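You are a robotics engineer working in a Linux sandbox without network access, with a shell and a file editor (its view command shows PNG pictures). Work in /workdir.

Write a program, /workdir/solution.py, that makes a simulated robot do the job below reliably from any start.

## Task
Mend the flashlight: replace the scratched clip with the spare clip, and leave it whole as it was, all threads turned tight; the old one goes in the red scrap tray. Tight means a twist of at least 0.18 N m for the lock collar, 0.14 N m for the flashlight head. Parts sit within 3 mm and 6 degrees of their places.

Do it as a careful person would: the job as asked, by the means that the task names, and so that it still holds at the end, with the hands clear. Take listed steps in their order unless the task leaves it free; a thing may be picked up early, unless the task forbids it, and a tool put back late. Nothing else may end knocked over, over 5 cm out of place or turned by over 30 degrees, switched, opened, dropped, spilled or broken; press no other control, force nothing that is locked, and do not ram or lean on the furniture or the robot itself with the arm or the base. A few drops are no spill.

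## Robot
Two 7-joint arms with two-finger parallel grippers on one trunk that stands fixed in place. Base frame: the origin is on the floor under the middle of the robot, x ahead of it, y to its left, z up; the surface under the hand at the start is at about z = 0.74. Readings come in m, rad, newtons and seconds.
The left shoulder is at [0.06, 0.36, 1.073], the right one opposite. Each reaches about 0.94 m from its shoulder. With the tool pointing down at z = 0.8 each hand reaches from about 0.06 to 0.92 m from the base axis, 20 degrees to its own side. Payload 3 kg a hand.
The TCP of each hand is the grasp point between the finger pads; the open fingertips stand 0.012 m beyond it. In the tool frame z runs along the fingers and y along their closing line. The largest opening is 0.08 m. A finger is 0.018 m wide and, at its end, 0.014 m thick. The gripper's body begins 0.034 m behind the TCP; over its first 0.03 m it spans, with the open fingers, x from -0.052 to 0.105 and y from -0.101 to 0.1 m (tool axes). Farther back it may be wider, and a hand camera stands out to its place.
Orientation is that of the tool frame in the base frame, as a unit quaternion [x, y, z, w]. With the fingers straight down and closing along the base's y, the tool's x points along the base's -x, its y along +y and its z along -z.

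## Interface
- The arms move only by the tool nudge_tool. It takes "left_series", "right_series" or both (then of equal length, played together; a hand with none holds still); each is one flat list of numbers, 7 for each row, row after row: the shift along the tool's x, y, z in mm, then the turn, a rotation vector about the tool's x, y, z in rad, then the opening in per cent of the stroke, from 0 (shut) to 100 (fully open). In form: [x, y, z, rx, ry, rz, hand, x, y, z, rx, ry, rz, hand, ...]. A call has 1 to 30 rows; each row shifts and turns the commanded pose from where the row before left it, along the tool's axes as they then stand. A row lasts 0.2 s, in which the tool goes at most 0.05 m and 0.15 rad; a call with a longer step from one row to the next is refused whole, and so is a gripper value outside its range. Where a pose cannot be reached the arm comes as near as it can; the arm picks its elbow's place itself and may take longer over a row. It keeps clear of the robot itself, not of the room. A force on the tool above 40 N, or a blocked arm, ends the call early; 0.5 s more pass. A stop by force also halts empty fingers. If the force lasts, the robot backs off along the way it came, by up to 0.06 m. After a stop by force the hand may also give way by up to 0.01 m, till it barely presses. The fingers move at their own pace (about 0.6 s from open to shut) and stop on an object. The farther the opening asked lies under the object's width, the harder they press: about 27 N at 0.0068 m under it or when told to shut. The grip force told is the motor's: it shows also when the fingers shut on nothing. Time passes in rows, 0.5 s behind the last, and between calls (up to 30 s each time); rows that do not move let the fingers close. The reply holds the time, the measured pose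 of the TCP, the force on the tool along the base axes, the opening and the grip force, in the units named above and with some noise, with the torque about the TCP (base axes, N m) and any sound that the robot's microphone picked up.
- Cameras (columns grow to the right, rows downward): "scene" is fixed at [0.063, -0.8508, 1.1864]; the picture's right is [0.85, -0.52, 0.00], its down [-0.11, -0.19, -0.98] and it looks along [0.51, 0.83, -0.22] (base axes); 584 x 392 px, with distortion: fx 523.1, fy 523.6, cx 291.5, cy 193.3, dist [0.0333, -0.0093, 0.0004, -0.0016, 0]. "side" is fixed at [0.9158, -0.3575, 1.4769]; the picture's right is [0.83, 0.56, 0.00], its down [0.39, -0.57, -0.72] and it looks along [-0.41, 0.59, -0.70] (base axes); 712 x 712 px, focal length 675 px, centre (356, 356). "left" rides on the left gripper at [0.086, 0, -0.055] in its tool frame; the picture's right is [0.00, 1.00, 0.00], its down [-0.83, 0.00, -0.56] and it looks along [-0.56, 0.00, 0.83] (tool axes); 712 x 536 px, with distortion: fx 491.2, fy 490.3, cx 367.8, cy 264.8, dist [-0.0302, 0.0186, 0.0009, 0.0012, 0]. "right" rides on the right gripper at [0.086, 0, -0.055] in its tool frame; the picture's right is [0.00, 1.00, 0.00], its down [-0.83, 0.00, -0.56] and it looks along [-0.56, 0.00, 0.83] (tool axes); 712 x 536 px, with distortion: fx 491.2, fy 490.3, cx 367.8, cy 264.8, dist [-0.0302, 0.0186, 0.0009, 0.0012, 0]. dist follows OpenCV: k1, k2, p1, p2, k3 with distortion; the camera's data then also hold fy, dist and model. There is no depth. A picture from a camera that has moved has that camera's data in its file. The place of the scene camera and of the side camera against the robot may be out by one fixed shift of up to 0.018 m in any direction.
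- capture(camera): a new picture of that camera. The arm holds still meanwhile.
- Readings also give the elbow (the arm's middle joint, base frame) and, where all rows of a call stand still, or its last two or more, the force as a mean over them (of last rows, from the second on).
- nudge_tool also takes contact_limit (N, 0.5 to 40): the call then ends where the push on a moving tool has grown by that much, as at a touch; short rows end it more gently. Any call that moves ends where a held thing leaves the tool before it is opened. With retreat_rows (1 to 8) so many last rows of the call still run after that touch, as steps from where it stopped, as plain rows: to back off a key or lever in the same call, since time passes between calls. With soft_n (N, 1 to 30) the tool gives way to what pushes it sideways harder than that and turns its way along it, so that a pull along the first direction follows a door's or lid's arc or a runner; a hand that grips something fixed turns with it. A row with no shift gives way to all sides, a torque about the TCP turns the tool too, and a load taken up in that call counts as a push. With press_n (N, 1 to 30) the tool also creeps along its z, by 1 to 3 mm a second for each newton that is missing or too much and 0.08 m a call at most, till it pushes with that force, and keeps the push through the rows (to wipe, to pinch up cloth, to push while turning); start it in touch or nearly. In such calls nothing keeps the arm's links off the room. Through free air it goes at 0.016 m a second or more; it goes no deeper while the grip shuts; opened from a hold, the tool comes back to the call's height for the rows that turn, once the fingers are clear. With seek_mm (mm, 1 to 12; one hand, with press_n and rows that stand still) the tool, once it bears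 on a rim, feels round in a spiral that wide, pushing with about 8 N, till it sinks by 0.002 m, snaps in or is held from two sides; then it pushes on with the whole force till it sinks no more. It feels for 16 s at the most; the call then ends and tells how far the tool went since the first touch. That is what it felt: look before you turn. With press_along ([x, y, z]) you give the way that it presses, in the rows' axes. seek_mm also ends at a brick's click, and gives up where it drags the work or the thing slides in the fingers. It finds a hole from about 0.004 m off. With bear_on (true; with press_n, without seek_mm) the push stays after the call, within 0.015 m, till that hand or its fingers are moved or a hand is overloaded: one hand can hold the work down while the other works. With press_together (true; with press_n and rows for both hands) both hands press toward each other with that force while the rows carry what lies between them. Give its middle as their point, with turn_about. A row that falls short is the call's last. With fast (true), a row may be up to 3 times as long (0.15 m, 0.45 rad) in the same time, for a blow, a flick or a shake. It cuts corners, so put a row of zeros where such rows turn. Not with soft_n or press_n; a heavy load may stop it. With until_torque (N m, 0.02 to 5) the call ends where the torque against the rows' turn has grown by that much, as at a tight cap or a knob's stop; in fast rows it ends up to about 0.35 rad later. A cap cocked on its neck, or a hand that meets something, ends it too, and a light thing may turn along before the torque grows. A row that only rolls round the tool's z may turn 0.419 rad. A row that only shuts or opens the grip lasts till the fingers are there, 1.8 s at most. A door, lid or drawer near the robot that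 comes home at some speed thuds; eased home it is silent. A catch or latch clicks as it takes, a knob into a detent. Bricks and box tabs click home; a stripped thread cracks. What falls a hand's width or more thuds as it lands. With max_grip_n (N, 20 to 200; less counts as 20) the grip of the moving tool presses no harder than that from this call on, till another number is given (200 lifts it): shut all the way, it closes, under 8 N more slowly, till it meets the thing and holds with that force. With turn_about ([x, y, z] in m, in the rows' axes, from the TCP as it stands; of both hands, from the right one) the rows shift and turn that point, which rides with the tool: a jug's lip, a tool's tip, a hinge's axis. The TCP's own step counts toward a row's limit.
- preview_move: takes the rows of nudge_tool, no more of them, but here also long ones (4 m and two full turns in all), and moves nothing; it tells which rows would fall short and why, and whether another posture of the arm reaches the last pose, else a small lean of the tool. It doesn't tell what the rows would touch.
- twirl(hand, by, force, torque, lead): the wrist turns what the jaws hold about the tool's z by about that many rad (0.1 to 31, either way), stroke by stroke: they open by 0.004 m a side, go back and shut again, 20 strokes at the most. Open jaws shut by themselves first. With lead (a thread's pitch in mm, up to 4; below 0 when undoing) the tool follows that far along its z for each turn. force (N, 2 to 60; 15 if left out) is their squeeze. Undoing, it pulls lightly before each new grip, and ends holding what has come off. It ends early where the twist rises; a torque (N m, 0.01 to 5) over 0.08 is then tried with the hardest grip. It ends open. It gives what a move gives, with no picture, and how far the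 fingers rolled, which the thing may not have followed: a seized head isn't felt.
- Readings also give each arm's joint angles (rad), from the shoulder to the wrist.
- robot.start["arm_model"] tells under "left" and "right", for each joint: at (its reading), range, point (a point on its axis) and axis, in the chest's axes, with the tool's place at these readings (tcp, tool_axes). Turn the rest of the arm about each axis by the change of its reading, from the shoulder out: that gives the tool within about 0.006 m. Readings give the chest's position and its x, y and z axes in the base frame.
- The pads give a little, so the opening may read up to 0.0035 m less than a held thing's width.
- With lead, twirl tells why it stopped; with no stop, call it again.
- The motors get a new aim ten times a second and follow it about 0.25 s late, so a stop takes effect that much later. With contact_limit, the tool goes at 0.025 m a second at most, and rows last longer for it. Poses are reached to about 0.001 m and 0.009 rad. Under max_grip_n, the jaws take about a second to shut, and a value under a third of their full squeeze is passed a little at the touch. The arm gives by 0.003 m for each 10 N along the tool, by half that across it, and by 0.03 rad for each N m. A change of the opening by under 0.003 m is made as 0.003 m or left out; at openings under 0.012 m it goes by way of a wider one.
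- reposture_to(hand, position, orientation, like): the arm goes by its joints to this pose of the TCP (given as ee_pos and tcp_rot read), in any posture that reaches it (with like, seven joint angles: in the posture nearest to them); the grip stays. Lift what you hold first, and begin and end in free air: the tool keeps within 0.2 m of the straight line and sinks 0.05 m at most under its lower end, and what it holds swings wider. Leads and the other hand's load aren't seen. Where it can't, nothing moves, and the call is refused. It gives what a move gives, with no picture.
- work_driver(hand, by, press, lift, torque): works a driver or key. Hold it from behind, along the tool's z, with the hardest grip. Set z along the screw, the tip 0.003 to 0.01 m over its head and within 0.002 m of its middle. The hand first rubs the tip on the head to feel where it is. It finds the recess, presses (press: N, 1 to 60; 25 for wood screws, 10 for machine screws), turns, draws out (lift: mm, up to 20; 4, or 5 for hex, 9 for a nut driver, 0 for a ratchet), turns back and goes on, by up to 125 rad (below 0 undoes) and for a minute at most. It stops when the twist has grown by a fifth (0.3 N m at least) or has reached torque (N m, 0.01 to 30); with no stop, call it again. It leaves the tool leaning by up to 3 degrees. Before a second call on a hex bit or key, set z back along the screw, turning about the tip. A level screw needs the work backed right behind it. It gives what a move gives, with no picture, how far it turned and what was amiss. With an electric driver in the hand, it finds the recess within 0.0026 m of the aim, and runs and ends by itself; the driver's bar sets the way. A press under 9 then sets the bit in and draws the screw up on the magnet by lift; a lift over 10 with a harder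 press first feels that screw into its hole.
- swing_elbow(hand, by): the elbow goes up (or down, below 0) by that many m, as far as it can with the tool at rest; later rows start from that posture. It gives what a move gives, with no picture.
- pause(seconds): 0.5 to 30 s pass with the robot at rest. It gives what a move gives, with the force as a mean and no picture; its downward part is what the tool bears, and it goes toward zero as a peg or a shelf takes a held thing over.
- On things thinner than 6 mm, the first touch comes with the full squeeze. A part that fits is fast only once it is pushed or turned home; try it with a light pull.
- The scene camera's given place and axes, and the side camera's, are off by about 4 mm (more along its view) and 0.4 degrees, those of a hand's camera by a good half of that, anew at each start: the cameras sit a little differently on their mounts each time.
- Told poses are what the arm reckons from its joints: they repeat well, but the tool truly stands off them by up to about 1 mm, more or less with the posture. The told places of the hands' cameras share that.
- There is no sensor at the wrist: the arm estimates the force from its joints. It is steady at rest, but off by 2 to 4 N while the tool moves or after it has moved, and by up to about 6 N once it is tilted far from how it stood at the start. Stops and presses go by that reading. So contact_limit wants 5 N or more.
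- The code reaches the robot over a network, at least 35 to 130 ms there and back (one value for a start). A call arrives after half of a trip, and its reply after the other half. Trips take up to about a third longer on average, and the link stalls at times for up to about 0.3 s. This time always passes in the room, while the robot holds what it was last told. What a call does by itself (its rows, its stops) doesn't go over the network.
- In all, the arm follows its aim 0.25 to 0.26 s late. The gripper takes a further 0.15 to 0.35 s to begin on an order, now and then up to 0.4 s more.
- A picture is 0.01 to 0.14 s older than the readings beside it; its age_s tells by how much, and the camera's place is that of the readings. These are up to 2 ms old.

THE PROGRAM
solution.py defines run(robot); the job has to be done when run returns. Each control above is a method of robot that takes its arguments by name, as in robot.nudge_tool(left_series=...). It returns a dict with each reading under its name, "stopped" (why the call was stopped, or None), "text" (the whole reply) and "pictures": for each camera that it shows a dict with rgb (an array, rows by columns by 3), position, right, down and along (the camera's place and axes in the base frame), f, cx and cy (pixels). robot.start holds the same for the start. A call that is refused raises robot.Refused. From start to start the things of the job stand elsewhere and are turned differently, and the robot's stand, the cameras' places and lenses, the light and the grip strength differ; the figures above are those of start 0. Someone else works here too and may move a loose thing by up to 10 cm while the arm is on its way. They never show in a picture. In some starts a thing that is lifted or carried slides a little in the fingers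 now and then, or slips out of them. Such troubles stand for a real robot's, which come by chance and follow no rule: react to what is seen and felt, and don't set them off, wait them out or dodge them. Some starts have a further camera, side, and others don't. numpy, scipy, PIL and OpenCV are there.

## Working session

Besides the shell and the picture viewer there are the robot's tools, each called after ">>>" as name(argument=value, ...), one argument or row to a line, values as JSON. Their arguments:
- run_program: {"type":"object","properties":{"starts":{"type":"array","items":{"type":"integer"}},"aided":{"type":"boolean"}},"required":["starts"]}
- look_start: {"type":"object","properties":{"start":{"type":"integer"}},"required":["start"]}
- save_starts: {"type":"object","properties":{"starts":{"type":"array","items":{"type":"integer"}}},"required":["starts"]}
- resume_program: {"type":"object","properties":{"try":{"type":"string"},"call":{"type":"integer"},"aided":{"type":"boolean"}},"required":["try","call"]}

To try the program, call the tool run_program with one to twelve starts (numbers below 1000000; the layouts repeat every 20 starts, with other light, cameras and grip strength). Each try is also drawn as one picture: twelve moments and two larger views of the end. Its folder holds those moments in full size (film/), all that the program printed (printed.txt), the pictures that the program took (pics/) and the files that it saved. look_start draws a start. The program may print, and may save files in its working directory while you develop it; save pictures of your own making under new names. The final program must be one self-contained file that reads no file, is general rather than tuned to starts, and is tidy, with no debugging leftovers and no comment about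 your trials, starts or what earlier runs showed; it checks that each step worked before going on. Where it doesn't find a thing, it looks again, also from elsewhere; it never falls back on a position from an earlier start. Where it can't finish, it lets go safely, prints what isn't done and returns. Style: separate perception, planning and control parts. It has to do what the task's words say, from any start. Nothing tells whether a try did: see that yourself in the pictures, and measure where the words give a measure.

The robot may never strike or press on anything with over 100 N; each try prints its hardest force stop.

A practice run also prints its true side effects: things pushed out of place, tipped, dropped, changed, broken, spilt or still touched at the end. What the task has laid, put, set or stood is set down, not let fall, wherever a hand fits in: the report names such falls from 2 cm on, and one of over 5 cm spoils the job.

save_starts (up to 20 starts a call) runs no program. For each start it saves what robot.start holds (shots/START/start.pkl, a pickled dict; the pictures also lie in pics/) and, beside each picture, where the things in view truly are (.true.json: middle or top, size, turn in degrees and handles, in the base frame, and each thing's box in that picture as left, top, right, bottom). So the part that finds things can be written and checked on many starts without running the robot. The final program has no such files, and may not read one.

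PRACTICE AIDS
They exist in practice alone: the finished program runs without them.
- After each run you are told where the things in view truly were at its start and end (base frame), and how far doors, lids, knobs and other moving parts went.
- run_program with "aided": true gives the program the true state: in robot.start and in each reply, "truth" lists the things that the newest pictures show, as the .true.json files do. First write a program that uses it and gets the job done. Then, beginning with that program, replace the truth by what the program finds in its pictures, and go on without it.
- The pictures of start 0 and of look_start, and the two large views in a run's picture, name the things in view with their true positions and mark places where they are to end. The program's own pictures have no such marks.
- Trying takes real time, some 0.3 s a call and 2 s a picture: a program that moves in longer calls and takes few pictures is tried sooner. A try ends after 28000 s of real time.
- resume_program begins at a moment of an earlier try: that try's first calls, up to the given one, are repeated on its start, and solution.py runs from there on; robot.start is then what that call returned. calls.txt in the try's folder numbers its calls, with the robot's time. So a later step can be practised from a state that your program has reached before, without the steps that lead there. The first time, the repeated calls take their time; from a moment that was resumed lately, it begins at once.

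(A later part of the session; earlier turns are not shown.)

```bash
cd /workdir && cat src/40_things.py src/45_scene.py
```

```text
# ======================================================================================
# Perception: finding the things
# ======================================================================================

ON_A_PLANE = np.array([0.005, 0.005, 0.0, 0.0, 0.0, 0.1])
ANY_WAY = np.array([0.004, 0.004, 0.004, 0.15, 0.15, 0.15])
GOOD_FIT = 0.55
SLIDES = [(sunk, swing) for swing in (0, 0.15, -0.15) for sunk in (0, 0.003, 0.006)]


def turned(rest, count, span=2 * np.pi):
    """A resting pose turned to evenly spaced headings."""
    return [upright((0, 0), 0, yaw) @ rest for yaw in np.arange(count) * span / count]


def unhidden(view, hidden_by):
    """Mask of the pixels that neither the fingers nor the given (shape, pose) pairs cover."""
    mask = view.open_view
    for shape, where in hidden_by:
        mask = mask * (1 - paint(view, apply(where, shape.faces), 0, mask.shape, 1))
    return mask


def silhouette(view, shape, where, margin):
    """Mask of a shape in a window round it, and the window's corner."""
    faces = apply(where, shape.faces)
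    pixels = view.project(faces).reshape(-1, 2)
    corner = np.floor(pixels.min(0)).astype(int) - margin
    window = np.minimum(np.ceil(pixels.max(0)).astype(int) + margin - corner, view.size)
    return paint(view, faces, corner, window[::-1], 1), corner


def cut_out(image, corner, shape):
    shift = np.float32([[1, 0, -corner[0]], [0, 1, -corner[1]]])
    return cv2.warpAffine(image, shift, shape[::-1], flags=cv2.INTER_NEAREST)


def match(view, evidence, shape, where, search):
    """Slide a shape over the picture by up to search metres: its best pose and score (up to 1)."""
    middle = apply(where, shape.points.mean(0))
    scale = view.scale(middle)
    rim, search = int(0.003 * scale) + 2, int(search * scale) + 2
    body, corner = silhouette(view, shape, where, rim)
    if body.sum() < 20:
        return where, 0.0
    halo = cv2.dilate(body, np.ones((2 * rim + 1,) * 2)) - body
    template = (body / body.sum() - halo / max(halo.sum(), 1)).astype(np.float32)
    window = cut_out(evidence, corner - search, tuple(np.add(body.shape, 2 * search)))
    _, score, _, best = cv2.minMaxLoc(cv2.matchTemplate(window, template, cv2.TM_CCORR))
    pixel = view.project(middle)
    shift = view.on_plane(pixel + best - search, middle[2]) - view.on_plane(pixel, middle[2])
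    return shifted(where, shift), score


def candidates(view, shape, rests, hidden_by=(), expected=None):
    """For each patch of a shape's colour, the resting pose that explains it best; the best first.

    Patches can run together, so the pose where the thing is expected is tried as well.
    """
    evidence = (view.colours[shape.colour] - 0.5) * unhidden(view, hidden_by)
    _, _, stats, centres = cv2.connectedComponentsWithStats((evidence > 0).astype(np.uint8))
    size = np.ptp(shape.points, axis=0).max()
    found = [] if expected is None else [match(view, evidence, shape, expected, 0.008)]
    for (_, _, width, height, area), centre in zip(stats[1:], centres[1:]):
        if area < 40:
            continue
        middles = [apply(rest, shape.points.mean(0)) for rest in rests]
        guesses = [shifted(rest, view.on_plane(centre, middle[2]) - middle)
                   for rest, middle in zip(rests, middles)]
        if not 0.15 < area / max(silhouette(view, shape, guesses[0], 1)[0].sum(), 1) < 5:
            continue
        search = max(size / 3, max(width, height) / view.scale(guesses[0][:3, 3]) - size / 2)
        where, score = max((match(view, evidence, shape, guess, min(search, 0.05)) for guess in guesses),
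                           key=lambda result: result[1])
        foot = view.project([(*where[:2, 3], BENCH)])
        if view.sample(view.paper, foot)[0] < 0.5:
            found.append((where, score))
    return sorted((result for result in found if result[1] > 0.25), key=lambda result: -result[1])


def sightings_of(view, shape, rests, hidden_by=(), expected=None, least_score=0.0, cores=()):
    """Poses of what looks like a shape in one of the given resting poses; the best first.

    cores are shapes that stand in its hole.
    """
    for guess, score in candidates(view, shape, rests, hidden_by, expected)[:5]:
        reach = np.clip(0.003 * view.scale(guess[:3, 3]), 6, 14)
        covers = [*hidden_by, *((core, guess) for core in cores)]
        where, support = fit_pose([view], [shape], guess, ON_A_PLANE, covers, reach)
        if score > least_score and support > GOOD_FIT:
            yield where


def crossing(views, points):
    """Where the sight lines from two cameras through two points come nearest, and how near."""
    eyes = np.array([view.camera[:3, 3] for view in views])
    rays = np.subtract(points, eyes)
    shares = np.linalg.lstsq(rays.T * (1, -1), eyes[1] - eyes[0], rcond=None)[0]
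    ends = eyes + shares[:, None] * rays
    return ends.mean(0), distance(*ends)


def locate(views, part, near):
    """From two pictures: the pose of a part that lies any way up near a point, and its support."""
    guesses = []
    for rotation, shape in part.rests:
        evidence = [(view.colours[shape.colour] - 0.5) * view.open_view for view in views]
        middle = shape.points.mean(0)
        for rest in turned(pose(rotation=rotation), 1 if part.is_round and rotation[2, 2] ** 2 > 0.5 else 24):
            guess = shifted(rest, near - apply(rest, middle))
            found, scores = zip(*(match(view, image, shape, guess, 0.035) for view, image in zip(views, evidence)))
            point, miss = crossing(views, [apply(where, middle) for where in found])
            guesses.append((sum(scores) - 30 * miss, shifted(guess, point - near)))
    best = [guess for _, guess in sorted(guesses, key=lambda guess: -guess[0])[:12]]
    for guess in best[:6]:
        lying = raised(guess, BENCH - part.underside(guess))
        best.append(fit_pose(views, part.details, lying, ON_A_PLANE, reach=20)[0])
    return max((fit_pose(views, part.details, guess, ANY_WAY) for guess in best), key=lambda fit: fit[1])


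def lies_in_tray(view, tray, hidden_by):
    """Whether something that is not red lies in the tray."""
    pixels = view.project(apply(tray, box(range(-50, 51), range(-40, 41), (14,))).reshape(101, 81, 3))
    seen = view.sample(cv2.erode(unhidden(view, hidden_by), np.ones((7, 7))), pixels) > 0.5
    redness = view.sample(view.tones[0].astype(np.float32), pixels)[seen]
    return seen.any() and np.sum(redness < 0.5 * np.median(redness)) > 200


def has_wooden_core(view, where, height):
    """Tells the spare clip, which shows the peg in its middle, from the top with its reflector."""
    core = apply(where, box((-5, 0, 5), (-5, 0, 5), (height / MM,)))
    return view.sample(view.colours["wood"], view.project(core)).mean() > 0.6


def find_fixture(view):
    """Pose of the blue fixture that has a flashlight standing in it, or None."""
    for guess, _ in candidates(view, FIXTURE, turned(upright((0, 0), BENCH), 12, np.pi))[:3]:
        where, support = fit_pose([view], [FIXTURE], guess, ON_A_PLANE, [(FLASHLIGHT, guess)], reach=8)
        _, crowned = fit_pose([view], [BEZEL], raised(where, 0.123), ON_A_PLANE, reach=8)
        if min(support, crowned) > GOOD_FIT:
            return where
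    return None


def bench_points(centre, radius, step):
    offsets = np.mgrid[-radius:radius:step, -radius:radius:step].reshape(2, -1).T
    offsets = offsets[np.linalg.norm(offsets, axis=1) < radius]
    return np.column_stack([centre[:2] + offsets, np.full(len(offsets), BENCH)])


def find_card(view, around):
    """Pose of the leaning instruction card's lower edge, with x pointing behind it, or None.

    Only white that has the bench's wood in front of it counts, since the wall is pale too.
    """
    points = bench_points(around, 0.4, 0.005)
    white = view.sample(view.paper * view.colours["white"], view.project(points))
    wood_in_front = view.sample(view.colours["wood"], view.project(points - (0.02, 0, 0)))
    points = points[(white > 0.5) & (wood_in_front > 0.5) & (points[:, 0] > around[0]), :2]
    if len(points) == 0:
        return None
    edges = []
    for yaw in np.radians(np.arange(-45, 46, 2)):
        depths = np.sort((points - around[:2]) @ direction(yaw))
        counts = np.searchsorted(depths, depths + 0.015) - np.arange(len(depths))
        edges.append((counts.max(), yaw, depths[counts.argmax()]))
    count, yaw, front = max(edges)
    return upright(around[:2] + front * direction(yaw), BENCH, yaw) if count > 45 else None


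def is_bare(view, xy, radius, hidden_by=(), least_seen=0.95):
    """Whether nothing but wood shows on a round patch of the bench, of which enough is in sight."""
    pixels = view.project(bench_points(np.asarray(xy), radius, 0.004))
    seen = view.sample(cv2.erode(unhidden(view, hidden_by), np.ones((25, 25))), pixels) > 0.5
    foreign = view.sample(view.colours["wood"], pixels) < 0.3
    return seen.mean() >= least_seen and np.mean(seen & foreign) < 0.03


def best_heading(views, shape, guesses, hidden_by):
    """The heading, near one of the guessed poses, that suits a shape best; and its support."""
    results = []
    for guess in guesses:
        def place(numbers, guess=guess):
            return moved(guess, (0, 0, 0, 0, 0, 0.2 * numbers[0]))

        numbers, support = adjust([(view, shape, place, hidden_by) for view in views], 1, 12)
        results.append((part_yaw(place(numbers)), support))
    return max(results, key=lambda result: result[1])


def fit_grasp(view, shapes, grasp):
    """The tool's pose in the frame of a held part, and its support.

    The part may have sunk between the pads, and swung about the line that joins them.
    """
    spread = np.array([0.0007, 0.0004, 0.002, 0.01, 0.06, 0.03])
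    pads = view.tool @ pose((0, 0, 0.008))
    down = pads[:3, :3].T @ -UP
    best, most = grasp, 0.0
    for sunk, swing in SLIDES:
        def place(numbers, start=np.r_[sunk * down, 0, swing, 0]):
            return pads @ moved(np.eye(4), start + numbers * spread) @ inverse(pads) @ view.tool @ inverse(grasp)

        numbers, support = adjust([(view, shape, place, ()) for shape in shapes], 6, 12)
        if support > most + 0.03:
            best, most = inverse(place(numbers)) @ view.tool, support
        if most > 0.9:
            break
    return best, most


def went_along(before, after, points, hidden_by):
    """Whether surface points moved with the camera between two pictures, rather than standing still."""
    mask = cv2.erode(unhidden(before, hidden_by), np.ones((9, 9)))
    carried, standing = before.project(points), after.project(points)
    seen = np.minimum(before.sample(mask, carried), before.sample(mask, standing)) > 0.5
    colours = before.sample(before.rgb, carried)
    changes = [np.abs(after.sample(after.rgb, pixels) - colours)[seen].sum() for pixels in (carried, standing)]
    return changes[0] < changes[1]


def calibrate(views, fixture, crown, crown_pose):
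    """How a hand's camera sits on its mount, from pictures of the flashlight taken all round.

    crown is the shape uppermost on the barrel. Returns the change to the mount, the poses of the
    fixture and the crown, and the support.
    """
    spread = np.r_[np.array([3, 3, 4, 5, 5, 5, 5, 5, 30, 5, 5]), [0.2] * 3 * len(views)] * MM

    def unpack(numbers):
        values = numbers * spread
        (x, y, yaw, crown_x, crown_y), jitter = values[6:11], values[11:].reshape(-1, 3)
        return (moved(np.eye(4), values[:6]), moved(fixture, (x, y, 0, 0, 0, yaw)),
                shifted(crown_pose, (crown_x, crown_y, 0)), jitter)

    def placer(index, which):
        def place(numbers):
            change, *poses, jitter = unpack(numbers)
            camera = views[index].camera
            return camera @ inverse(camera @ change) @ shifted(poses[which], jitter[index])
        return place

    sightings = []
    for index, view in enumerate(views):
        sightings += [(view, FIXTURE_TOP, placer(index, 0), [(FLASHLIGHT, fixture)]),
                      (view, crown, placer(index, 1), ())]
    numbers, support = adjust(sightings, len(spread), 24)
    return (*unpack(numbers)[:3], support)
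# ======================================================================================
# Perception: the state of the bench
# ======================================================================================


def resting(shape, rotation, height):
    """Pose in which a turned shape rests on a level surface, centred over the origin."""
    points = shape.faces.reshape(-1, 3) @ rotation.T
    middle = (points.min(0) + points.max(0)) / 2
    return pose((-middle[0], -middle[1], height - points[:, 2].min()), rotation)


class Scene:
    """What is known of the things on the bench."""

    def __init__(self):
        self.top = Part(
            "top", look=BEZEL, body=TOP, details=(BEZEL_RIM, HEAD, TOP),
            rests=[(LEVEL, BEZEL), (ON_ITS_SIDE, COLLAR), (UPSIDE_DOWN, COLLAR_FACE)],
            width=0.040, seat=BENCH + 0.123, tips=0.0207)
        self.lanyard = Part(
            "lanyard ring", look=LANYARD, body=LANYARD, details=(LANYARD,), rests=[(LEVEL, LANYARD)],
            width=0.033, seat=BENCH + 0.117, tips=0.0004,
            yaws=(90, 62, 118, -90, -62, -118))
        self.grip = Part(
            "grip ring", look=GRIP, body=GRIP, details=(GRIP,), rests=[(LEVEL, GRIP)],
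            width=0.042, seat=BENCH + 0.109, tips=0.0)
        self.old = Part(
            "scratched clip", look=OLD_CLIP, body=CLIP, details=(OLD_CLIP, CLIP),
            rests=[(rest, OLD_CLIP) for rest in CLIP_RESTS], lyings=CLIP_LYINGS,
            width=0.034, seat=BENCH + 0.105, tips=-0.0075, yaws=(0, 15, -15), leans=(20, 30))
        self.spare = Part(
            "spare clip", look=SPARE_CLIP, body=CLIP, details=(SPARE_CLIP, CLIP),
            rests=[(rest, SPARE_CLIP) for rest in CLIP_RESTS], lyings=CLIP_LYINGS,
            width=0.034, seat=BENCH + 0.105, tips=-0.006,
            yaws=(0, 15, -15, 30, -30, 180, 160, -160), leans=(0, 6, 12, 18, 25, -12, -25),
            place="peg", where=np.eye(4))
        self.parts = [self.top, self.lanyard, self.grip, self.old, self.spare]
        self.fixture = self.axis = self.tray = self.peg = self.card = self.overview = None

    def stack(self, without=None):
        return [part for part in self.parts if part.place == "flashlight" and part is not without]

    def covers(self, wanted=None):
        """What may hide a thing in a picture, as (shape, pose) pairs."""
        covers = [(part.body, part.where) for part in self.parts
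                  if part is not wanted and part.place in ("hand", "flashlight")]
        return covers + [(BARREL, upright(self.axis, BENCH))]

    def covers_on_barrel(self, part):
        """What stands above a seated part."""
        neck = column((12.2, part.height / MM), (12.2, (NECK_TOP - part.seat) / MM))
        above = [(other.body, other.where) for other in self.stack() if other.seat > part.seat]
        return above + [(Shape(None, neck), part.seated(self.axis))]

    def set_axis(self, xy):
        self.axis = np.array(xy[:2])
        for part in self.stack():
            before = part.seated(self.axis) if part.where is None else part.where
            part.where = upright(self.axis, before[2, 3], part_yaw(before))

    def crown(self):
        """The shape uppermost on the barrel, and its pose."""
        if self.top.place == "flashlight":
            return BEZEL, self.top.where
        return BORE, upright(self.axis, NECK_TOP)

    def summit(self):
        crown, where = self.crown()
        return apply(where, (0, 0, crown.points[:, 2].max()))

    def measure_axis(self, view):
        """The barrel has some play in its socket, so its upper end is measured anew each time."""
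        held = [(part.body, part.where) for part in self.parts if part.place == "hand"]
        crown, guess = self.crown()
        where, support = fit_pose([view], [crown], guess, (0.003, 0.003, 0, 0, 0, 0), held, reach=14)
        if support > GOOD_FIT:
            self.set_axis(where[:, 3])
        return support > GOOD_FIT

    def measure_whole(self, views):
        """From pictures all round the closed flashlight: how high the top is, and where eye and clip point."""
        top, clip = self.top, self.stack()[-1]
        where, crowned = fit_pose(views, [BEZEL], top.where, (0.002, 0.002, 0.003, 0, 0, 0))
        if crowned < GOOD_FIT:
            return False
        self.set_axis(where[:, 3])
        guesses = [upright(self.axis, self.lanyard.seat, yaw) for yaw in np.arange(12) * np.pi / 6]
        eye, support = best_heading(views, EYE, guesses, self.covers_on_barrel(self.lanyard))
        if support < 0.4:
            return False
        guess = upright(self.axis, clip.seat, eye) if clip is self.old else clip.where
        leg, support = best_heading(views, LEG, [guess], self.covers_on_barrel(clip))
        top.where = upright(self.axis, where[2, 3])
        self.lanyard.where = upright(self.axis, self.lanyard.seat, eye)
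        clip.where = upright(self.axis, clip.seat, leg) if support > 0.45 else guess
        return True

    def note_homes(self):
        """The parts are to end the way they sit now."""
        self.lanyard.home_yaw = part_yaw(self.lanyard.where)
        self.old.home_yaw = self.spare.home_yaw = self.grip.home_yaw = part_yaw(self.old.where)
        for part in self.stack():
            part.where = part.seated(self.axis)

    def measure_seated(self, view, part):
        """Measure the uppermost part on the barrel; tells whether it is seen there."""
        if not self.measure_axis(view):
            return False
        if part is self.top:
            return True
        best, most = None, 0.28
        for turn in (0, 0.22, -0.22, 0.44, -0.44):
            where, support = fit_pose([view], part.details, moved(part.where, (0, 0, 0, 0, 0, turn)),
                                      (0.0004, 0.0004, 0.002, 0, 0, 0.1), self.covers_on_barrel(part))
            if support > most + 0.15:
                best, most = where, support
            if most > 0.7 or part.is_round:
                break
        if best is not None:
            is_down = abs(best[2, 3] - part.seat) <= 0.002
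            part.where = upright(best[:, 3], part.seat, part_yaw(best)) if is_down else best
        return best is not None

    def barrel_stayed(self, before, after, held):
        """From pictures before and after a small lift: whether the barrel kept its place."""
        toward = heading(before.camera[:2, 3] - self.axis)
        points = []
        for height in np.arange(BENCH + 0.06, NECK_TOP + 0.003, 0.0005):
            rings = [part for part in self.stack(held) if 0 <= height - part.seat < part.height]
            radius = rings[0].width / 2 if rings else 0.015 if height < self.old.seat else 0.012
            points += [(*(self.axis + radius * direction(toward + turn)), height) for turn in np.arange(-6, 7) / 6]
        covers = [(held.body, held.where)]
        return not went_along(before, after, np.array(points), covers)

    def find_on_bench(self, view, part):
        rests = turned(upright((0, 0), BENCH), 1 if part.is_round else 24)
        expected = upright(part.where[:, 3], BENCH, part_yaw(part.where))
        for where in sightings_of(view, part.look, rests, self.covers(part), expected, 0.42 * (part is self.top)):
            if part is not self.top or not has_wooden_core(view, where, 0.038):
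                part.where = upright(where[:, 3], BENCH, part_yaw(part.where if part.is_round else where))
                return True
        return False

    def find_on_peg(self, view):
        rests = [upright((0, 0), PEG_SEAT)]
        expected = None if self.peg is None else raised(self.peg, PEG_SEAT - BENCH)
        for where in sightings_of(view, SPARE_RING, rests, self.covers(), expected, cores=[PEG_TIP]):
            if has_wooden_core(view, where, 0.007):
                self.peg = upright(where[:, 3], BENCH, 0 if self.peg is None else part_yaw(self.peg))
                self.spare.where = raised(self.peg, PEG_SEAT - BENCH)
                self.measure_leg(view)
                return True
        return False

    def measure_leg(self, view):
        """Which way the spare clip points on its peg; tells whether that is now known exactly.

        The leg is shiny: it stands out well only when seen from the front.
        """
        xy = self.peg[:2, 3]
        facing = heading(xy - view.camera[:2, 3])
        guesses = [upright(xy, PEG_SEAT, facing + turn) for turn in np.radians(range(-70, 71, 20))]
        yaw, support = best_heading([view], SPARE_LEG, guesses, [(PEG_HEAD, guesses[0])])
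        if support > 0.38:
            self.peg, self.spare.where = upright(xy, BENCH, yaw), upright(xy, PEG_SEAT, yaw)
        return support > 0.6 and abs(wrap(yaw - facing)) < 0.6

    def find_part(self, view, part):
        """Look for a loose part anywhere in a picture; tells whether it was found."""
        return self.find_on_peg(view) if part.place == "peg" else self.find_on_bench(view, part)

    def find_on_barrel(self, view, part):
        """Whether a lost part has fallen straight down onto its seat."""
        height = part.seat + (THREAD_LENGTH if part is self.top else 0)
        part.place, part.where = "flashlight", upright(self.axis, height, part_yaw(part.where))
        if not self.measure_seated(view, part):
            part.place = "lost"
        return part.place == "flashlight"

    def suspects(self, view, part):
        """Points on the bench where something looks like a lost part, any way up; the likeliest first."""
        covers = self.covers() + [(other.body, other.where) for other in self.parts
                                  if other.place in ("bench", "tray", "peg")]
        found = []
        for rotation, shape in part.rests:
            rests = turned(resting(part.body, rotation, BENCH), 18)
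            found += [(score, apply(where, shape.points.mean(0)))
                      for where, score in candidates(view, shape, rests, covers)]
        points = []
        for _, point in sorted(found, key=lambda result: -result[0]):
            if all(distance(point, other) > 0.04 for other in points):
                points.append(point)
        return points

    def find_fallen(self, views, part, near):
        """Whether two pictures show a lost part near a point."""
        where, support = locate(views, part, near)
        lowest = part.underside(where)
        x, y, z = np.abs(apply(inverse(self.fixture) @ where, part.body.points)).T
        in_barrel = (np.hypot(x, y) < 0.009) & (z < NECK_TOP - BENCH - 0.003)
        in_fixture = (np.maximum(x, y) < 0.029) & (z < 0.023)
        if support < GOOD_FIT or lowest < BENCH - 0.005 or np.any(in_barrel | in_fixture):
            return False
        if tilt(where) < 0.1 and lowest < BENCH + 0.002:
            part.place, part.where = "bench", upright(where[:, 3], BENCH, part_yaw(where))
        else:
            part.place, part.where = "astray", where
        return True

    def find_tray(self, view):
        rests = turned(upright((0, 0), BENCH), 18, np.pi)
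        where = next(sightings_of(view, TRAY, rests, self.covers()), None)
        if where is None and self.tray is not None:
            where, support = fit_pose([view], [TRAY], self.tray, ON_A_PLANE, self.covers())
            where = where if support > GOOD_FIT else None
        if where is not None:
            self.tray = where
        return where is not None

    def update(self, view):
        """Take in a picture from high up; returns the loose things that it shows."""
        self.overview = view
        card = find_card(view, self.fixture[:3, 3])
        if card is not None:
            self.card = card
        seen = [part for part in self.parts if part.place in ("peg", "bench") and self.find_part(view, part)]
        return seen + ([TRAY] if self.find_tray(view) else [])
```

```bash
cd /workdir && cat src/60_arm.py; cat tools/t74.py tools/t78.py tools/inject_spare.py tools/build.sh tools/t57.py
```

```text
# ======================================================================================
# Control: one arm
# ======================================================================================

CAMERA_MOUNT = pose((0.086, 0, -0.055), rotation_about((0, -0.5971, 0)) @ rotation_about(np.pi / 2 * UP))
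FULL_OPENING = 0.08
ROW_TIME = 0.2
TOUCH = 6.0
SINKING_SPEED = 0.09
STILL = np.zeros(6)


class Arm:
    """Moves one hand and keeps its readings."""

    def __init__(self, robot, side):
        self.robot, self.side = robot, side
        self.reading = robot.start
        chest = pose(robot.start["chest position"], np.transpose(robot.start["chest axes"]))
        self.shoulder = apply(chest, robot.start["arm_model"][side]["point"][0])
        self.handedness = 1 if side == "left" else -1
        self.mount, self.calibrated = CAMERA_MOUNT, False
        self.opening = self.gap
        self.missed = []  # poses that turned out not to work

    @property
    def tool(self):
        rotation = Rotation.from_quat(self.reading[f"{self.side}_tcp_rot"]).as_matrix()
        return pose(self.reading[f"{self.side}_ee_pos"], rotation)

    @property
    def gap(self):
        return self.reading[f"{self.side}_finger_gap"]

    @property
    def twist(self):
        """The torque on the tool about the vertical; positive against tightening."""
        return self.reading[f"{self.side}_ft_torque"][2]

    def play(self, steps, **options):
        """Play rows of shift and turn along the tool's axes; tells why they were stopped, if so."""
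        hand = np.clip(100 * self.opening / FULL_OPENING, 0, 100)
        for first in range(0, len(steps), 30):
            series = [float(value) for step in steps[first:first + 30]
                      for value in (*np.divide(step[:3], MM), *step[3:], hand)]
            self.reading = self.robot.nudge_tool(**{f"{self.side}_series": series}, **options)
            if self.reading["stopped"]:
                break
        return self.reading["stopped"]

    def follow(self, path, rests=0, **options):
        """Go from where the tool stands through a list of closely spaced poses."""
        reached, steps = self.tool, []
        for target in path:
            change = inverse(reached) @ target
            steps.append(np.r_[change[:3, 3].round(4), rotation_vector(change).round(3)])
            reached = reached @ moved(np.eye(4), steps[-1])
        return self.play(steps + [STILL] * rests, **options)

    def go(self, *waypoints, speed=0.15):
        """Move through waypoints in free air and come to rest."""
        path = []
        for start, end in zip([self.tool, *waypoints], waypoints):
            pace = min(speed, SINKING_SPEED) if end[2, 3] < min(start[2, 3] - 0.005, 1.0) else speed
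            path += path_between(self, start, end, pace * ROW_TIME, 0.13)
        stopped = self.follow(path, rests=2)
        if stopped:
            raise Trouble(f"the {self.side} arm was stopped: {stopped}")
        if distance(self.tool[:3, 3], waypoints[-1][:3, 3]) > 0.015 or turn_between(self.tool, waypoints[-1]) > 0.15:
            self.missed.append(waypoints[-1])
            raise Trouble(f"the {self.side} arm fell short of its aim")

    def line_up(self, aim):
        """Come to rest just above a pose.

        The arm stops up to a millimetre off, and corrects that only in the course of a longer move.
        """
        for height in (0.003, 0.006) * 4:
            self.go(raised(aim, height))
            if distance(self.tool[:2, 3], aim[:2, 3]) < 0.0005:
                return

    def lift(self, height, speed=0.05):
        self.go(raised(self.tool, height), speed=speed)

    def retreat(self):
        """Rise a little, as far as the arm gets."""
        self.follow([raised(self.tool, height) for height in spaced(0, 0.06, 0.01)], rests=2)

    def lower(self, depth, creep=0.0):
        """Go straight down, the last stretch at a creep, until something is felt; tells whether it was."""
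        depths = [*spaced(0, depth - creep, 0.005), *(spaced(depth - creep, depth, 0.002) if creep else ())]
        return bool(self.follow([raised(self.tool, -step) for step in depths], contact_limit=TOUCH))

    def roll(self, angle, advance=0.0, **options):
        """Turn about the tool's axis, clockwise from above, and advance along it."""
        path = [self.tool @ upright((0, 0), advance * turn / angle, turn) for turn in spaced(0, angle, 0.4)]
        return self.follow(path, **options)

    def set_fingers(self, opening, **options):
        self.opening = opening
        self.play([STILL], **options)

    def look(self):
        picture = self.robot.capture(camera=self.side)["pictures"][self.side]
        tool = pose(self.tool[:3, 3], told_camera(picture)[:3, :3] @ CAMERA_MOUNT[:3, :3].T)
        return View(picture, tool @ self.mount, tool, self.gap)
# where can a fallen part be got at?
from t26 import *
import os
from collections import Counter
from multiprocessing import Pool
RUNS=[os.path.basename(d) for d in sorted(glob.glob('/workdir/runs/02[89]_*'))][:20]
def stage(run,idx):
    """last overview before part idx is carried to the flashlight (spare) or a parked state"""
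    ns=[int(l.split()[1][1:]) for l in open(f'/workdir/runs/{run}/log.txt') if ' look v' in l and 'overviews' in l]
    for n in ns:
        v,sc=L(run,n)
        if sc.old.place=='tray' and sc.parts[idx].place in('peg','bench') and all(p.place=='flashlight' for p in sc.parts[idx+1:] if p is not sc.old):
            sc.overview=v; c=find_card(v,sc.fixture[:3,3]); sc.card=c if c is not None else sc.card
            return v,sc
    return None,None
def fall(sc,part,rng):
    a,b=part.where[:2,3].copy(),sc.axis
    part.place='lost'
    for _ in range(500):
        xy=a+(b-a)*np.clip(rng.uniform(-.1,1.15),0,1)+rng.normal(0,.03,2)
        k={'spare clip':rng.choice([0,0,3,4]),'top':rng.choice([0,0,0,1])}.get(part.name,0)
        w=upright(xy,0,rng.uniform(0,6.28))@resting(part.body,part.rests[k][0],BENCH)
        pts=apply(w,part.body.points)
        fx=np.abs(apply(inverse(sc.fixture),pts)); pg=np.abs(apply(inverse(sc.peg),pts)); tr=np.abs(apply(inverse(sc.tray),pts))
        if np.any((fx[:,0]<.033)&(fx[:,1]<.033)) or np.any((fx[:,0]<.013)&(fx[:,1]<.055)&(fx[:,2]<.004)): continue
        if np.any((pg[:,0]<.026)&(pg[:,1]<.026)&(pg[:,2]<.008)) or np.any(np.hypot(pg[:,0],pg[:,1])<.014): continue
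        if np.any((tr[:,0]<.056)&(tr[:,1]<.046)&(tr[:,2]<.025)): continue
        if any(o.place=='bench' and distance(o.where[:2,3],xy)<.05 for o in sc.parts): continue
        if sc.card is not None and apply(inverse(sc.card),pts)[:,0].max()>0: continue
        part.where=w; part.place='bench' if k==0 and part.name!='spare clip' else 'astray'; return k
def can_pick(arms,sc,part):
    points=hand_points(part.width+2*FINGER_ROOM); blocks=obstacles(sc,(part,part.place))
    return any(any(effort(arm,part.where@g,points,blocks)<np.inf for arm in arms) and set_downs(part,g,BENCH) for g,_ in grasps(part))
def cases(run,idx,n):
    v,sc=stage(run,idx)
    if sc is None: return
    rng=np.random.default_rng(int(run.split('start')[1])*10+idx); part=sc.parts[idx]; w0=part.where
    for i in range(n):
        part.where=w0; k=fall(sc,part,rng)
        yield sc,part,k
def one(a):
    run,idx=a; out=[]; arms=[FakeArm('left'),FakeArm('right')]
    for sc,part,k in cases(run,idx,int(sys.argv[1])):
        r=''; p0=part.where[:2,3]-sc.axis
        for step in range(4):
            if can_pick(arms,sc,part): r+='P'; break
            try: arm,st,en=plan_shove(arms,sc,part)
            except Trouble: r+='X'; break
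            w=en[:3,3]-st[:3,3]; part.where=shifted(part.where,w); r+='s'
        out.append((part.name,k,r,(p0*1000).round().tolist()))
    return out
if __name__=='__main__':
    for idx in map(int,sys.argv[2:]):
        t0=time.time(); R=sum(Pool(2).map(one,[(r,idx) for r in RUNS]),[])
        print(R[0][0],len(R),Counter(r[2] for r in R).most_common(),'%.0fs'%(time.time()-t0)); print('   ',[(r[1],r[2],r[3]) for r in R if r[2][-1]!='P'][:30],flush=True)
# planning-level recovery of a fallen clip, step by step
from t74 import *
def nice(w): return 't%.0f f%.0f'%(np.degrees(tilt(w)),np.degrees(heading(w[:2,2])))
def one2(a):
    run,idx=a; out=[]; arms=[FakeArm('left'),FakeArm('right')]
    for sc,part,k in cases(run,4,int(sys.argv[1])):
        r=['k%d'%k]; t0=time.process_time()
        for step in range(6):
            pick=plan_pick(arms,sc,part,'flashlight')
            if pick is None and part.place!='flashlight': pick=plan_nip(arms,sc,part)
            if pick is None: r.append('X'); break
            arm,g,nip=pick; l0=np.degrees(lean_of(part.where@g)); part.place='hand'
            w=None if nip else best_place(arm,sc,part,g,'flashlight',flashlight_places(sc,part,g))[0]
            if w is not None:
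                part.where,part.place=w,'flashlight'; r.append('%s%.0f>neck l%.0f a%.0f'%(arm.side[0],l0,np.degrees(lean_of(w@g)),np.degrees(part.askew)))
                if abs(part.askew)<.05: r.append('OK'); break
                continue
            w=best_place(arm,sc,part,g,'bench',bench_places(sc,part,g))[0]
            if w is None: r.append('NOPLACE'); break
            part.where,part.place=w,'astray'; r.append('%s%s%.0f>bench %s'%('nip ' if nip else '',arm.side[0],l0,nice(w)))
        print(run[9:],' | '.join(r),'%.0fs'%(time.process_time()-t0),flush=True)
if __name__=='__main__': Pool(2).map(one2,[(r,4) for r in RUNS])
# ---- development: let parts go at random moments ----
_SEED,_CHANCE=5,{'top':(0,.1),'lanyard ring':(.1,.1),'grip ring':(.1,.1),'scratched clip':(.3,0),'spare clip':(1,1)}
MOST_TROUBLES=10
_st=dict(rng=None,held=None,rows=None,done=set())
_follow=Arm.follow
def _f(arm,path,rests=0,**o):
    j=_job[0]
    if j.held is not _st['held']:
        _st['held']=j.held; _st['rows']=None
        if j.held is not None:
            if _st['rng'] is None: _st['rng']=np.random.default_rng(_SEED+int(abs(j.scene.axis[0]*1e7+j.scene.axis[1]*1e8))%100000)
            key=(j.held.name,j.scene.spare.place=='flashlight')
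            if key not in _st['done'] and _st['rng'].random()<_CHANCE[j.held.name][key[1]]: _st['rows']=int(_st['rng'].integers(12,34))
            _st['done'].add(key)
    if _st['rows'] is not None:
        if _st['rows']<len(path):
            k=_st['rows']; _st['rows']=None
            r=_follow(arm,path[:k+1],0,**o)
            arm.set_fingers(arm.gap+.005); arm.play([STILL]); arm.set_fingers(0)
            _w('INJECT',j.held.name,_t(arm.tool))
            arm.reading=dict(arm.reading,stopped='the held thing left the tool (injected)'); return arm.reading['stopped']
        _st['rows']-=len(path)
    return _follow(arm,path,rests,**o)
Arm.follow=_f
#!/bin/bash
# build.sh [extra files...] : concatenates src into solution.py
cd /workdir; python3 - "$@" <<'P'
import glob,sys
open('solution.py','w').write('\n\n\n'.join(open(f).read().strip('\n') for f in sorted(glob.glob('src/[1-9]*.py'))+sys.argv[1:])+'\n')
P
python3 -m py_compile solution.py && wc -l solution.py
# planning-level Monte Carlo of the whole job
from t28 import *
import lib,os
G=sys.modules['lib'].__dict__
real_bare=G['is_bare']
def sim(run,seed,disturb):
    rng=np.random.default_rng(seed)
    v,sc=scene_of(run)
    if sc is None: return None
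    orig=[(sc.tray[:2,3].copy(),.08),(sc.peg[:2,3].copy(),.05)]; cache={}
    def bare(view,xy,radius,hidden_by=(),least_seen=.95):
        key=(tuple(np.round(xy,4)),radius)
        if key not in cache: cache[key]=real_bare(view,xy,radius,hidden_by,least_seen)
        pts=np.array([[*xy,BENCH+.002]])
        return cache[key] and clearance(np.eye(4),pts,obstacles(sc,()))>radius*.8
    G['is_bare']=bare
    for p in sc.parts[:4]: p.place='flashlight'; p.where=p.seated(sc.axis)
    arms=[FakeArm('left'),FakeArm('right')]; arms.sort(key=lambda a:distance(a.shoulder,sc.fixture[:3,3]))
    cur=arms[0]; notes=[]; when=rng.integers(1,8) if disturb else -1
    for i,(part,goal) in enumerate(((sc.top,'bench'),(sc.lanyard,'bench'),(sc.grip,'bench'),(sc.old,'tray'),(sc.spare,'flashlight'),(sc.grip,'flashlight'),(sc.lanyard,'flashlight'),(sc.top,'flashlight'))):
        if i==when:
            things=[p for p in sc.parts if p.place=='bench']
            if things:
                p=things[rng.integers(len(things))]
                for _ in range(100):
                    w=upright(p.where[:2,3]+rng.uniform(.03,.1)*direction(rng.uniform(0,6.28)),BENCH,part_yaw(p.where))
                    if clearance(w,p.body.points[::7],obstacles(sc,(p,)))>.01: p.where=w; notes.append('mv %s %s'%(p.name[:4],((w[:2,3]-sc.axis)*1000).round())); break
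        for act in range(8):
            if part.place==goal: break
            if part is sc.top and part.place=='flashlight': arm=arms[0]; g=tool_pose((0,0,.033))
            else:
                order=sorted(arms,key=lambda a:a is not cur); pick=plan_pick(order,sc,part,goal)
                if pick is None:
                    try: arm,st,en=plan_shove(order,sc,part)
                    except Trouble: return 'STUCK '+part.name,notes
                    w=en[:3,3]-st[:3,3]; part.where=shifted(part.where,w/np.linalg.norm(w)*SHOVE); notes.append('shove '+part.name[:4]); cur=arm; continue
                arm,g=pick; arm.tool=part.where@g
            if arm is not cur: notes.append('%s>%s'%(part.name[:4],arm.side[0]))
            cur=arm; part.place='hand'
            w,c=best_place(arm,sc,part,g,goal,PLACES[goal](sc,part,g)); dest=goal
            g=g@moved(np.eye(4),np.r_[rng.normal(0,.0003,3),0,rng.normal(0,.015),0])
            if w is not None and goal=='flashlight':
                w2,_=best_place(arm,sc,part,g,goal,[(w,0)])
                if w2 is None: arm.missed.append(w@g); w=None; notes.append('miss')
            if w is None:
                dest='bench'; notes.append('via '+part.name[:4]); w,c=best_place(arm,sc,part,g,'bench',bench_places(sc,part,g))
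                if w is None: return 'NOBENCH '+part.name,notes
            if dest=='bench': w=upright(w[:2,3],BENCH,part_yaw(w)); notes.append('%s(%.0f,%.0f,%.0f°)'%(part.name[0],*(1000*(w[:2,3]-sc.axis)),np.degrees(part_yaw(w))))
            part.where,part.place=w,dest; arm.tool=tool_pose((.6,.0,1.12))
        else: return 'LOOP '+part.name,notes
    return 'ok',notes
if __name__=='__main__':
    for run in sys.argv[3:]:
        for seed in range(int(sys.argv[2])):
            t0=time.process_time(); r=sim(run,seed+int(run.split('start')[1])*100,int(sys.argv[1]))
            if r: print(run[4:],r[0],' '.join(r[1]),'%.0fs'%(time.process_time()-t0),flush=True)
```

```bash
cd /workdir/tools && sed -i "s/rng.choice(\[0,0,3,4\])/rng.choice([0,0,1,2])/" t74.py && nproc && timeout 560 python3 t78.py 3 2>&1 | tail -70
```

```text
2
58 k1 | nip r0>bench t90 f-130 | l25>neck l65 a-135 | l0>neck l0 a2 | OK 2s
61 k2 | nip r17>bench t90 f-179 | l25>neck l65 a135 | l0>neck l0 a2 | OK 2s
58 k2 | X 1s
58 k0 | l26>neck l30 a2 | OK 0s
61 k0 | nip r0>bench t56 f-152 | l26>neck l30 a2 | OK 2s
61 k2 | X 1s
59 k2 | nip r0>bench t90 f160 | l25>neck l65 a135 | l0>neck l0 a2 | OK 2s
62 k2 | X 2s
59 k1 | nip l0>bench t90 f143 | l25>neck l65 a-135 | l0>neck l0 a2 | OK 4s
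62 k1 | nip l17>bench t90 f176 | l25>neck l65 a-120 | l0>neck l0 a2 | OK 3s
62 k0 | nip l17>bench t55 f175 | l25>neck l30 a2 | OK 1s
59 k2 | nip r17>bench t90 f174 | l25>neck l65 a135 | l0>neck l0 a2 | OK 3s
63 k0 | nip r0>bench t56 f177 | l26>neck l30 a2 | OK 2s
63 k0 | r9>neck l65 a2 | OK 0s
63 k0 | nip r17>bench t56 f-174 | l26>neck l30 a2 | OK 2s
60 k0 | nip l17>bench t52 f175 | l27>neck l25 a2 | OK 2s
64 k0 | nip r0>bench t56 f169 | l26>neck l30 a2 | OK 2s
64 k2 | nip r0>bench t90 f149 | l25>neck l65 a135 | r0>neck l0 a2 | OK 2s
60 k0 | nip r0>bench t56 f-171 | nip l17>bench t56 f174 | l26>neck l30 a2 | OK 5s
64 k0 | nip r34>bench t48 f-162 | nip l0>bench t51 f168 | l11>neck l40 a2 | OK 3s
60 k0 | nip l34>bench t65 f-175 | l25>neck l40 a2 | OK 4s
67 k0 | X 1s
65 k0 | nip r17>bench t56 f175 | l26>neck l30 a2 | OK 3s
67 k1 | l5>bench t90 f180 | l25>neck l65 a-120 | l0>neck l0 a2 | OK 1s
65 k0 | X 1s
67 k1 | nip l34>bench t90 f153 | l25>neck l65 a-135 | l0>neck l0 a2 | OK 1s
65 k2 | nip r17>bench t90 f-141 | l25>neck l65 a135 | l0>neck l0 a2 | OK 1s
68 k0 | nip r17>bench t56 f-174 | l26>neck l30 a2 | OK 2s
66 k2 | nip l17>bench t90 f175 | l45>neck l45 a2 | OK 1s
68 k1 | nip r17>bench t90 f-175 | l25>neck l65 a-135 | l0>neck l0 a2 | OK 2s
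66 k0 | nip r34>bench t66 f177 | l26>neck l40 a2 | OK 2s
68 k1 | nip r17>bench t90 f-178 | l25>neck l65 a-135 | l0>neck l0 a2 | OK 2s
69 k0 | nip l17>bench t56 f177 | l26>neck l30 a2 | OK 1s
66 k0 | nip l34>bench t56 f152 | l26>neck l30 a2 | OK 4s
69 k2 | X 2s
59 k2 | nip r0>bench t90 f160 | l25>neck l65 a135 | l0>neck l0 a2 | OK 2s
69 k2 | nip l17>bench t90 f174 | l25>neck l65 a150 | l0>neck l0 a2 | OK 2s
72 k2 | nip l17>bench t90 f-171 | l25>neck l65 a2 | OK 1s
59 k1 | nip l0>bench t90 f143 | l25>neck l65 a-135 | l0>neck l0 a2 | OK 3s
59 k2 | X 2s
72 k0 | nip l34>bench t53 f179 | l28>neck l25 a2 | OK 5s
70 k0 | nip l17>bench t56 f-180 | l26>neck l30 a2 | OK 3s
70 k1 | nip l17>bench t90 f176 | l25>neck l65 a-135 | l0>neck l0 a2 | OK 2s
72 k0 | X 4s
73 k1 | X 1s
73 k1 | nip r34>bench t90 f-133 | l45>neck l45 a135 | l0>neck l0 a2 | OK 1s
70 k1 | nip l0>bench t90 f-135 | l25>neck l65 a-135 | l0>neck l0 a2 | OK 3s
73 k0 | nip r17>bench t59 f171 | l24>neck l35 a2 | OK 2s
74 k0 | nip r0>bench t56 f-168 | l26>neck l30 a2 | OK 1s
74 k2 | X 1s
71 k0 | nip l0>bench t56 f-174 | l21>neck l35 a2 | OK 2s
71 k0 | r21>neck l35 a2 | OK 0s
74 k2 | nip l17>bench t90 f-179 | l25>neck l65 a135 | l0>neck l0 a2 | OK 3s
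75 k2 | X 1s
75 k2 | r25>neck l65 a105 | l0>neck l0 a2 | OK 0s
75 k1 | l5>bench t90 f180 | l25>neck l65 a-135 | l0>neck l0 a2 | OK 1s
71 k0 | nip l0>bench t56 f-172 | l26>neck l30 a2 | OK 3s
76 k1 | nip r17>bench t90 f171 | l25>neck l65 a-135 | l0>neck l0 a2 | OK 3s
76 k2 | X 1s
76 k1 | nip r34>bench t95 f-180 | l45>neck l50 a120 | l0>neck l0 a2 | OK 2s
```

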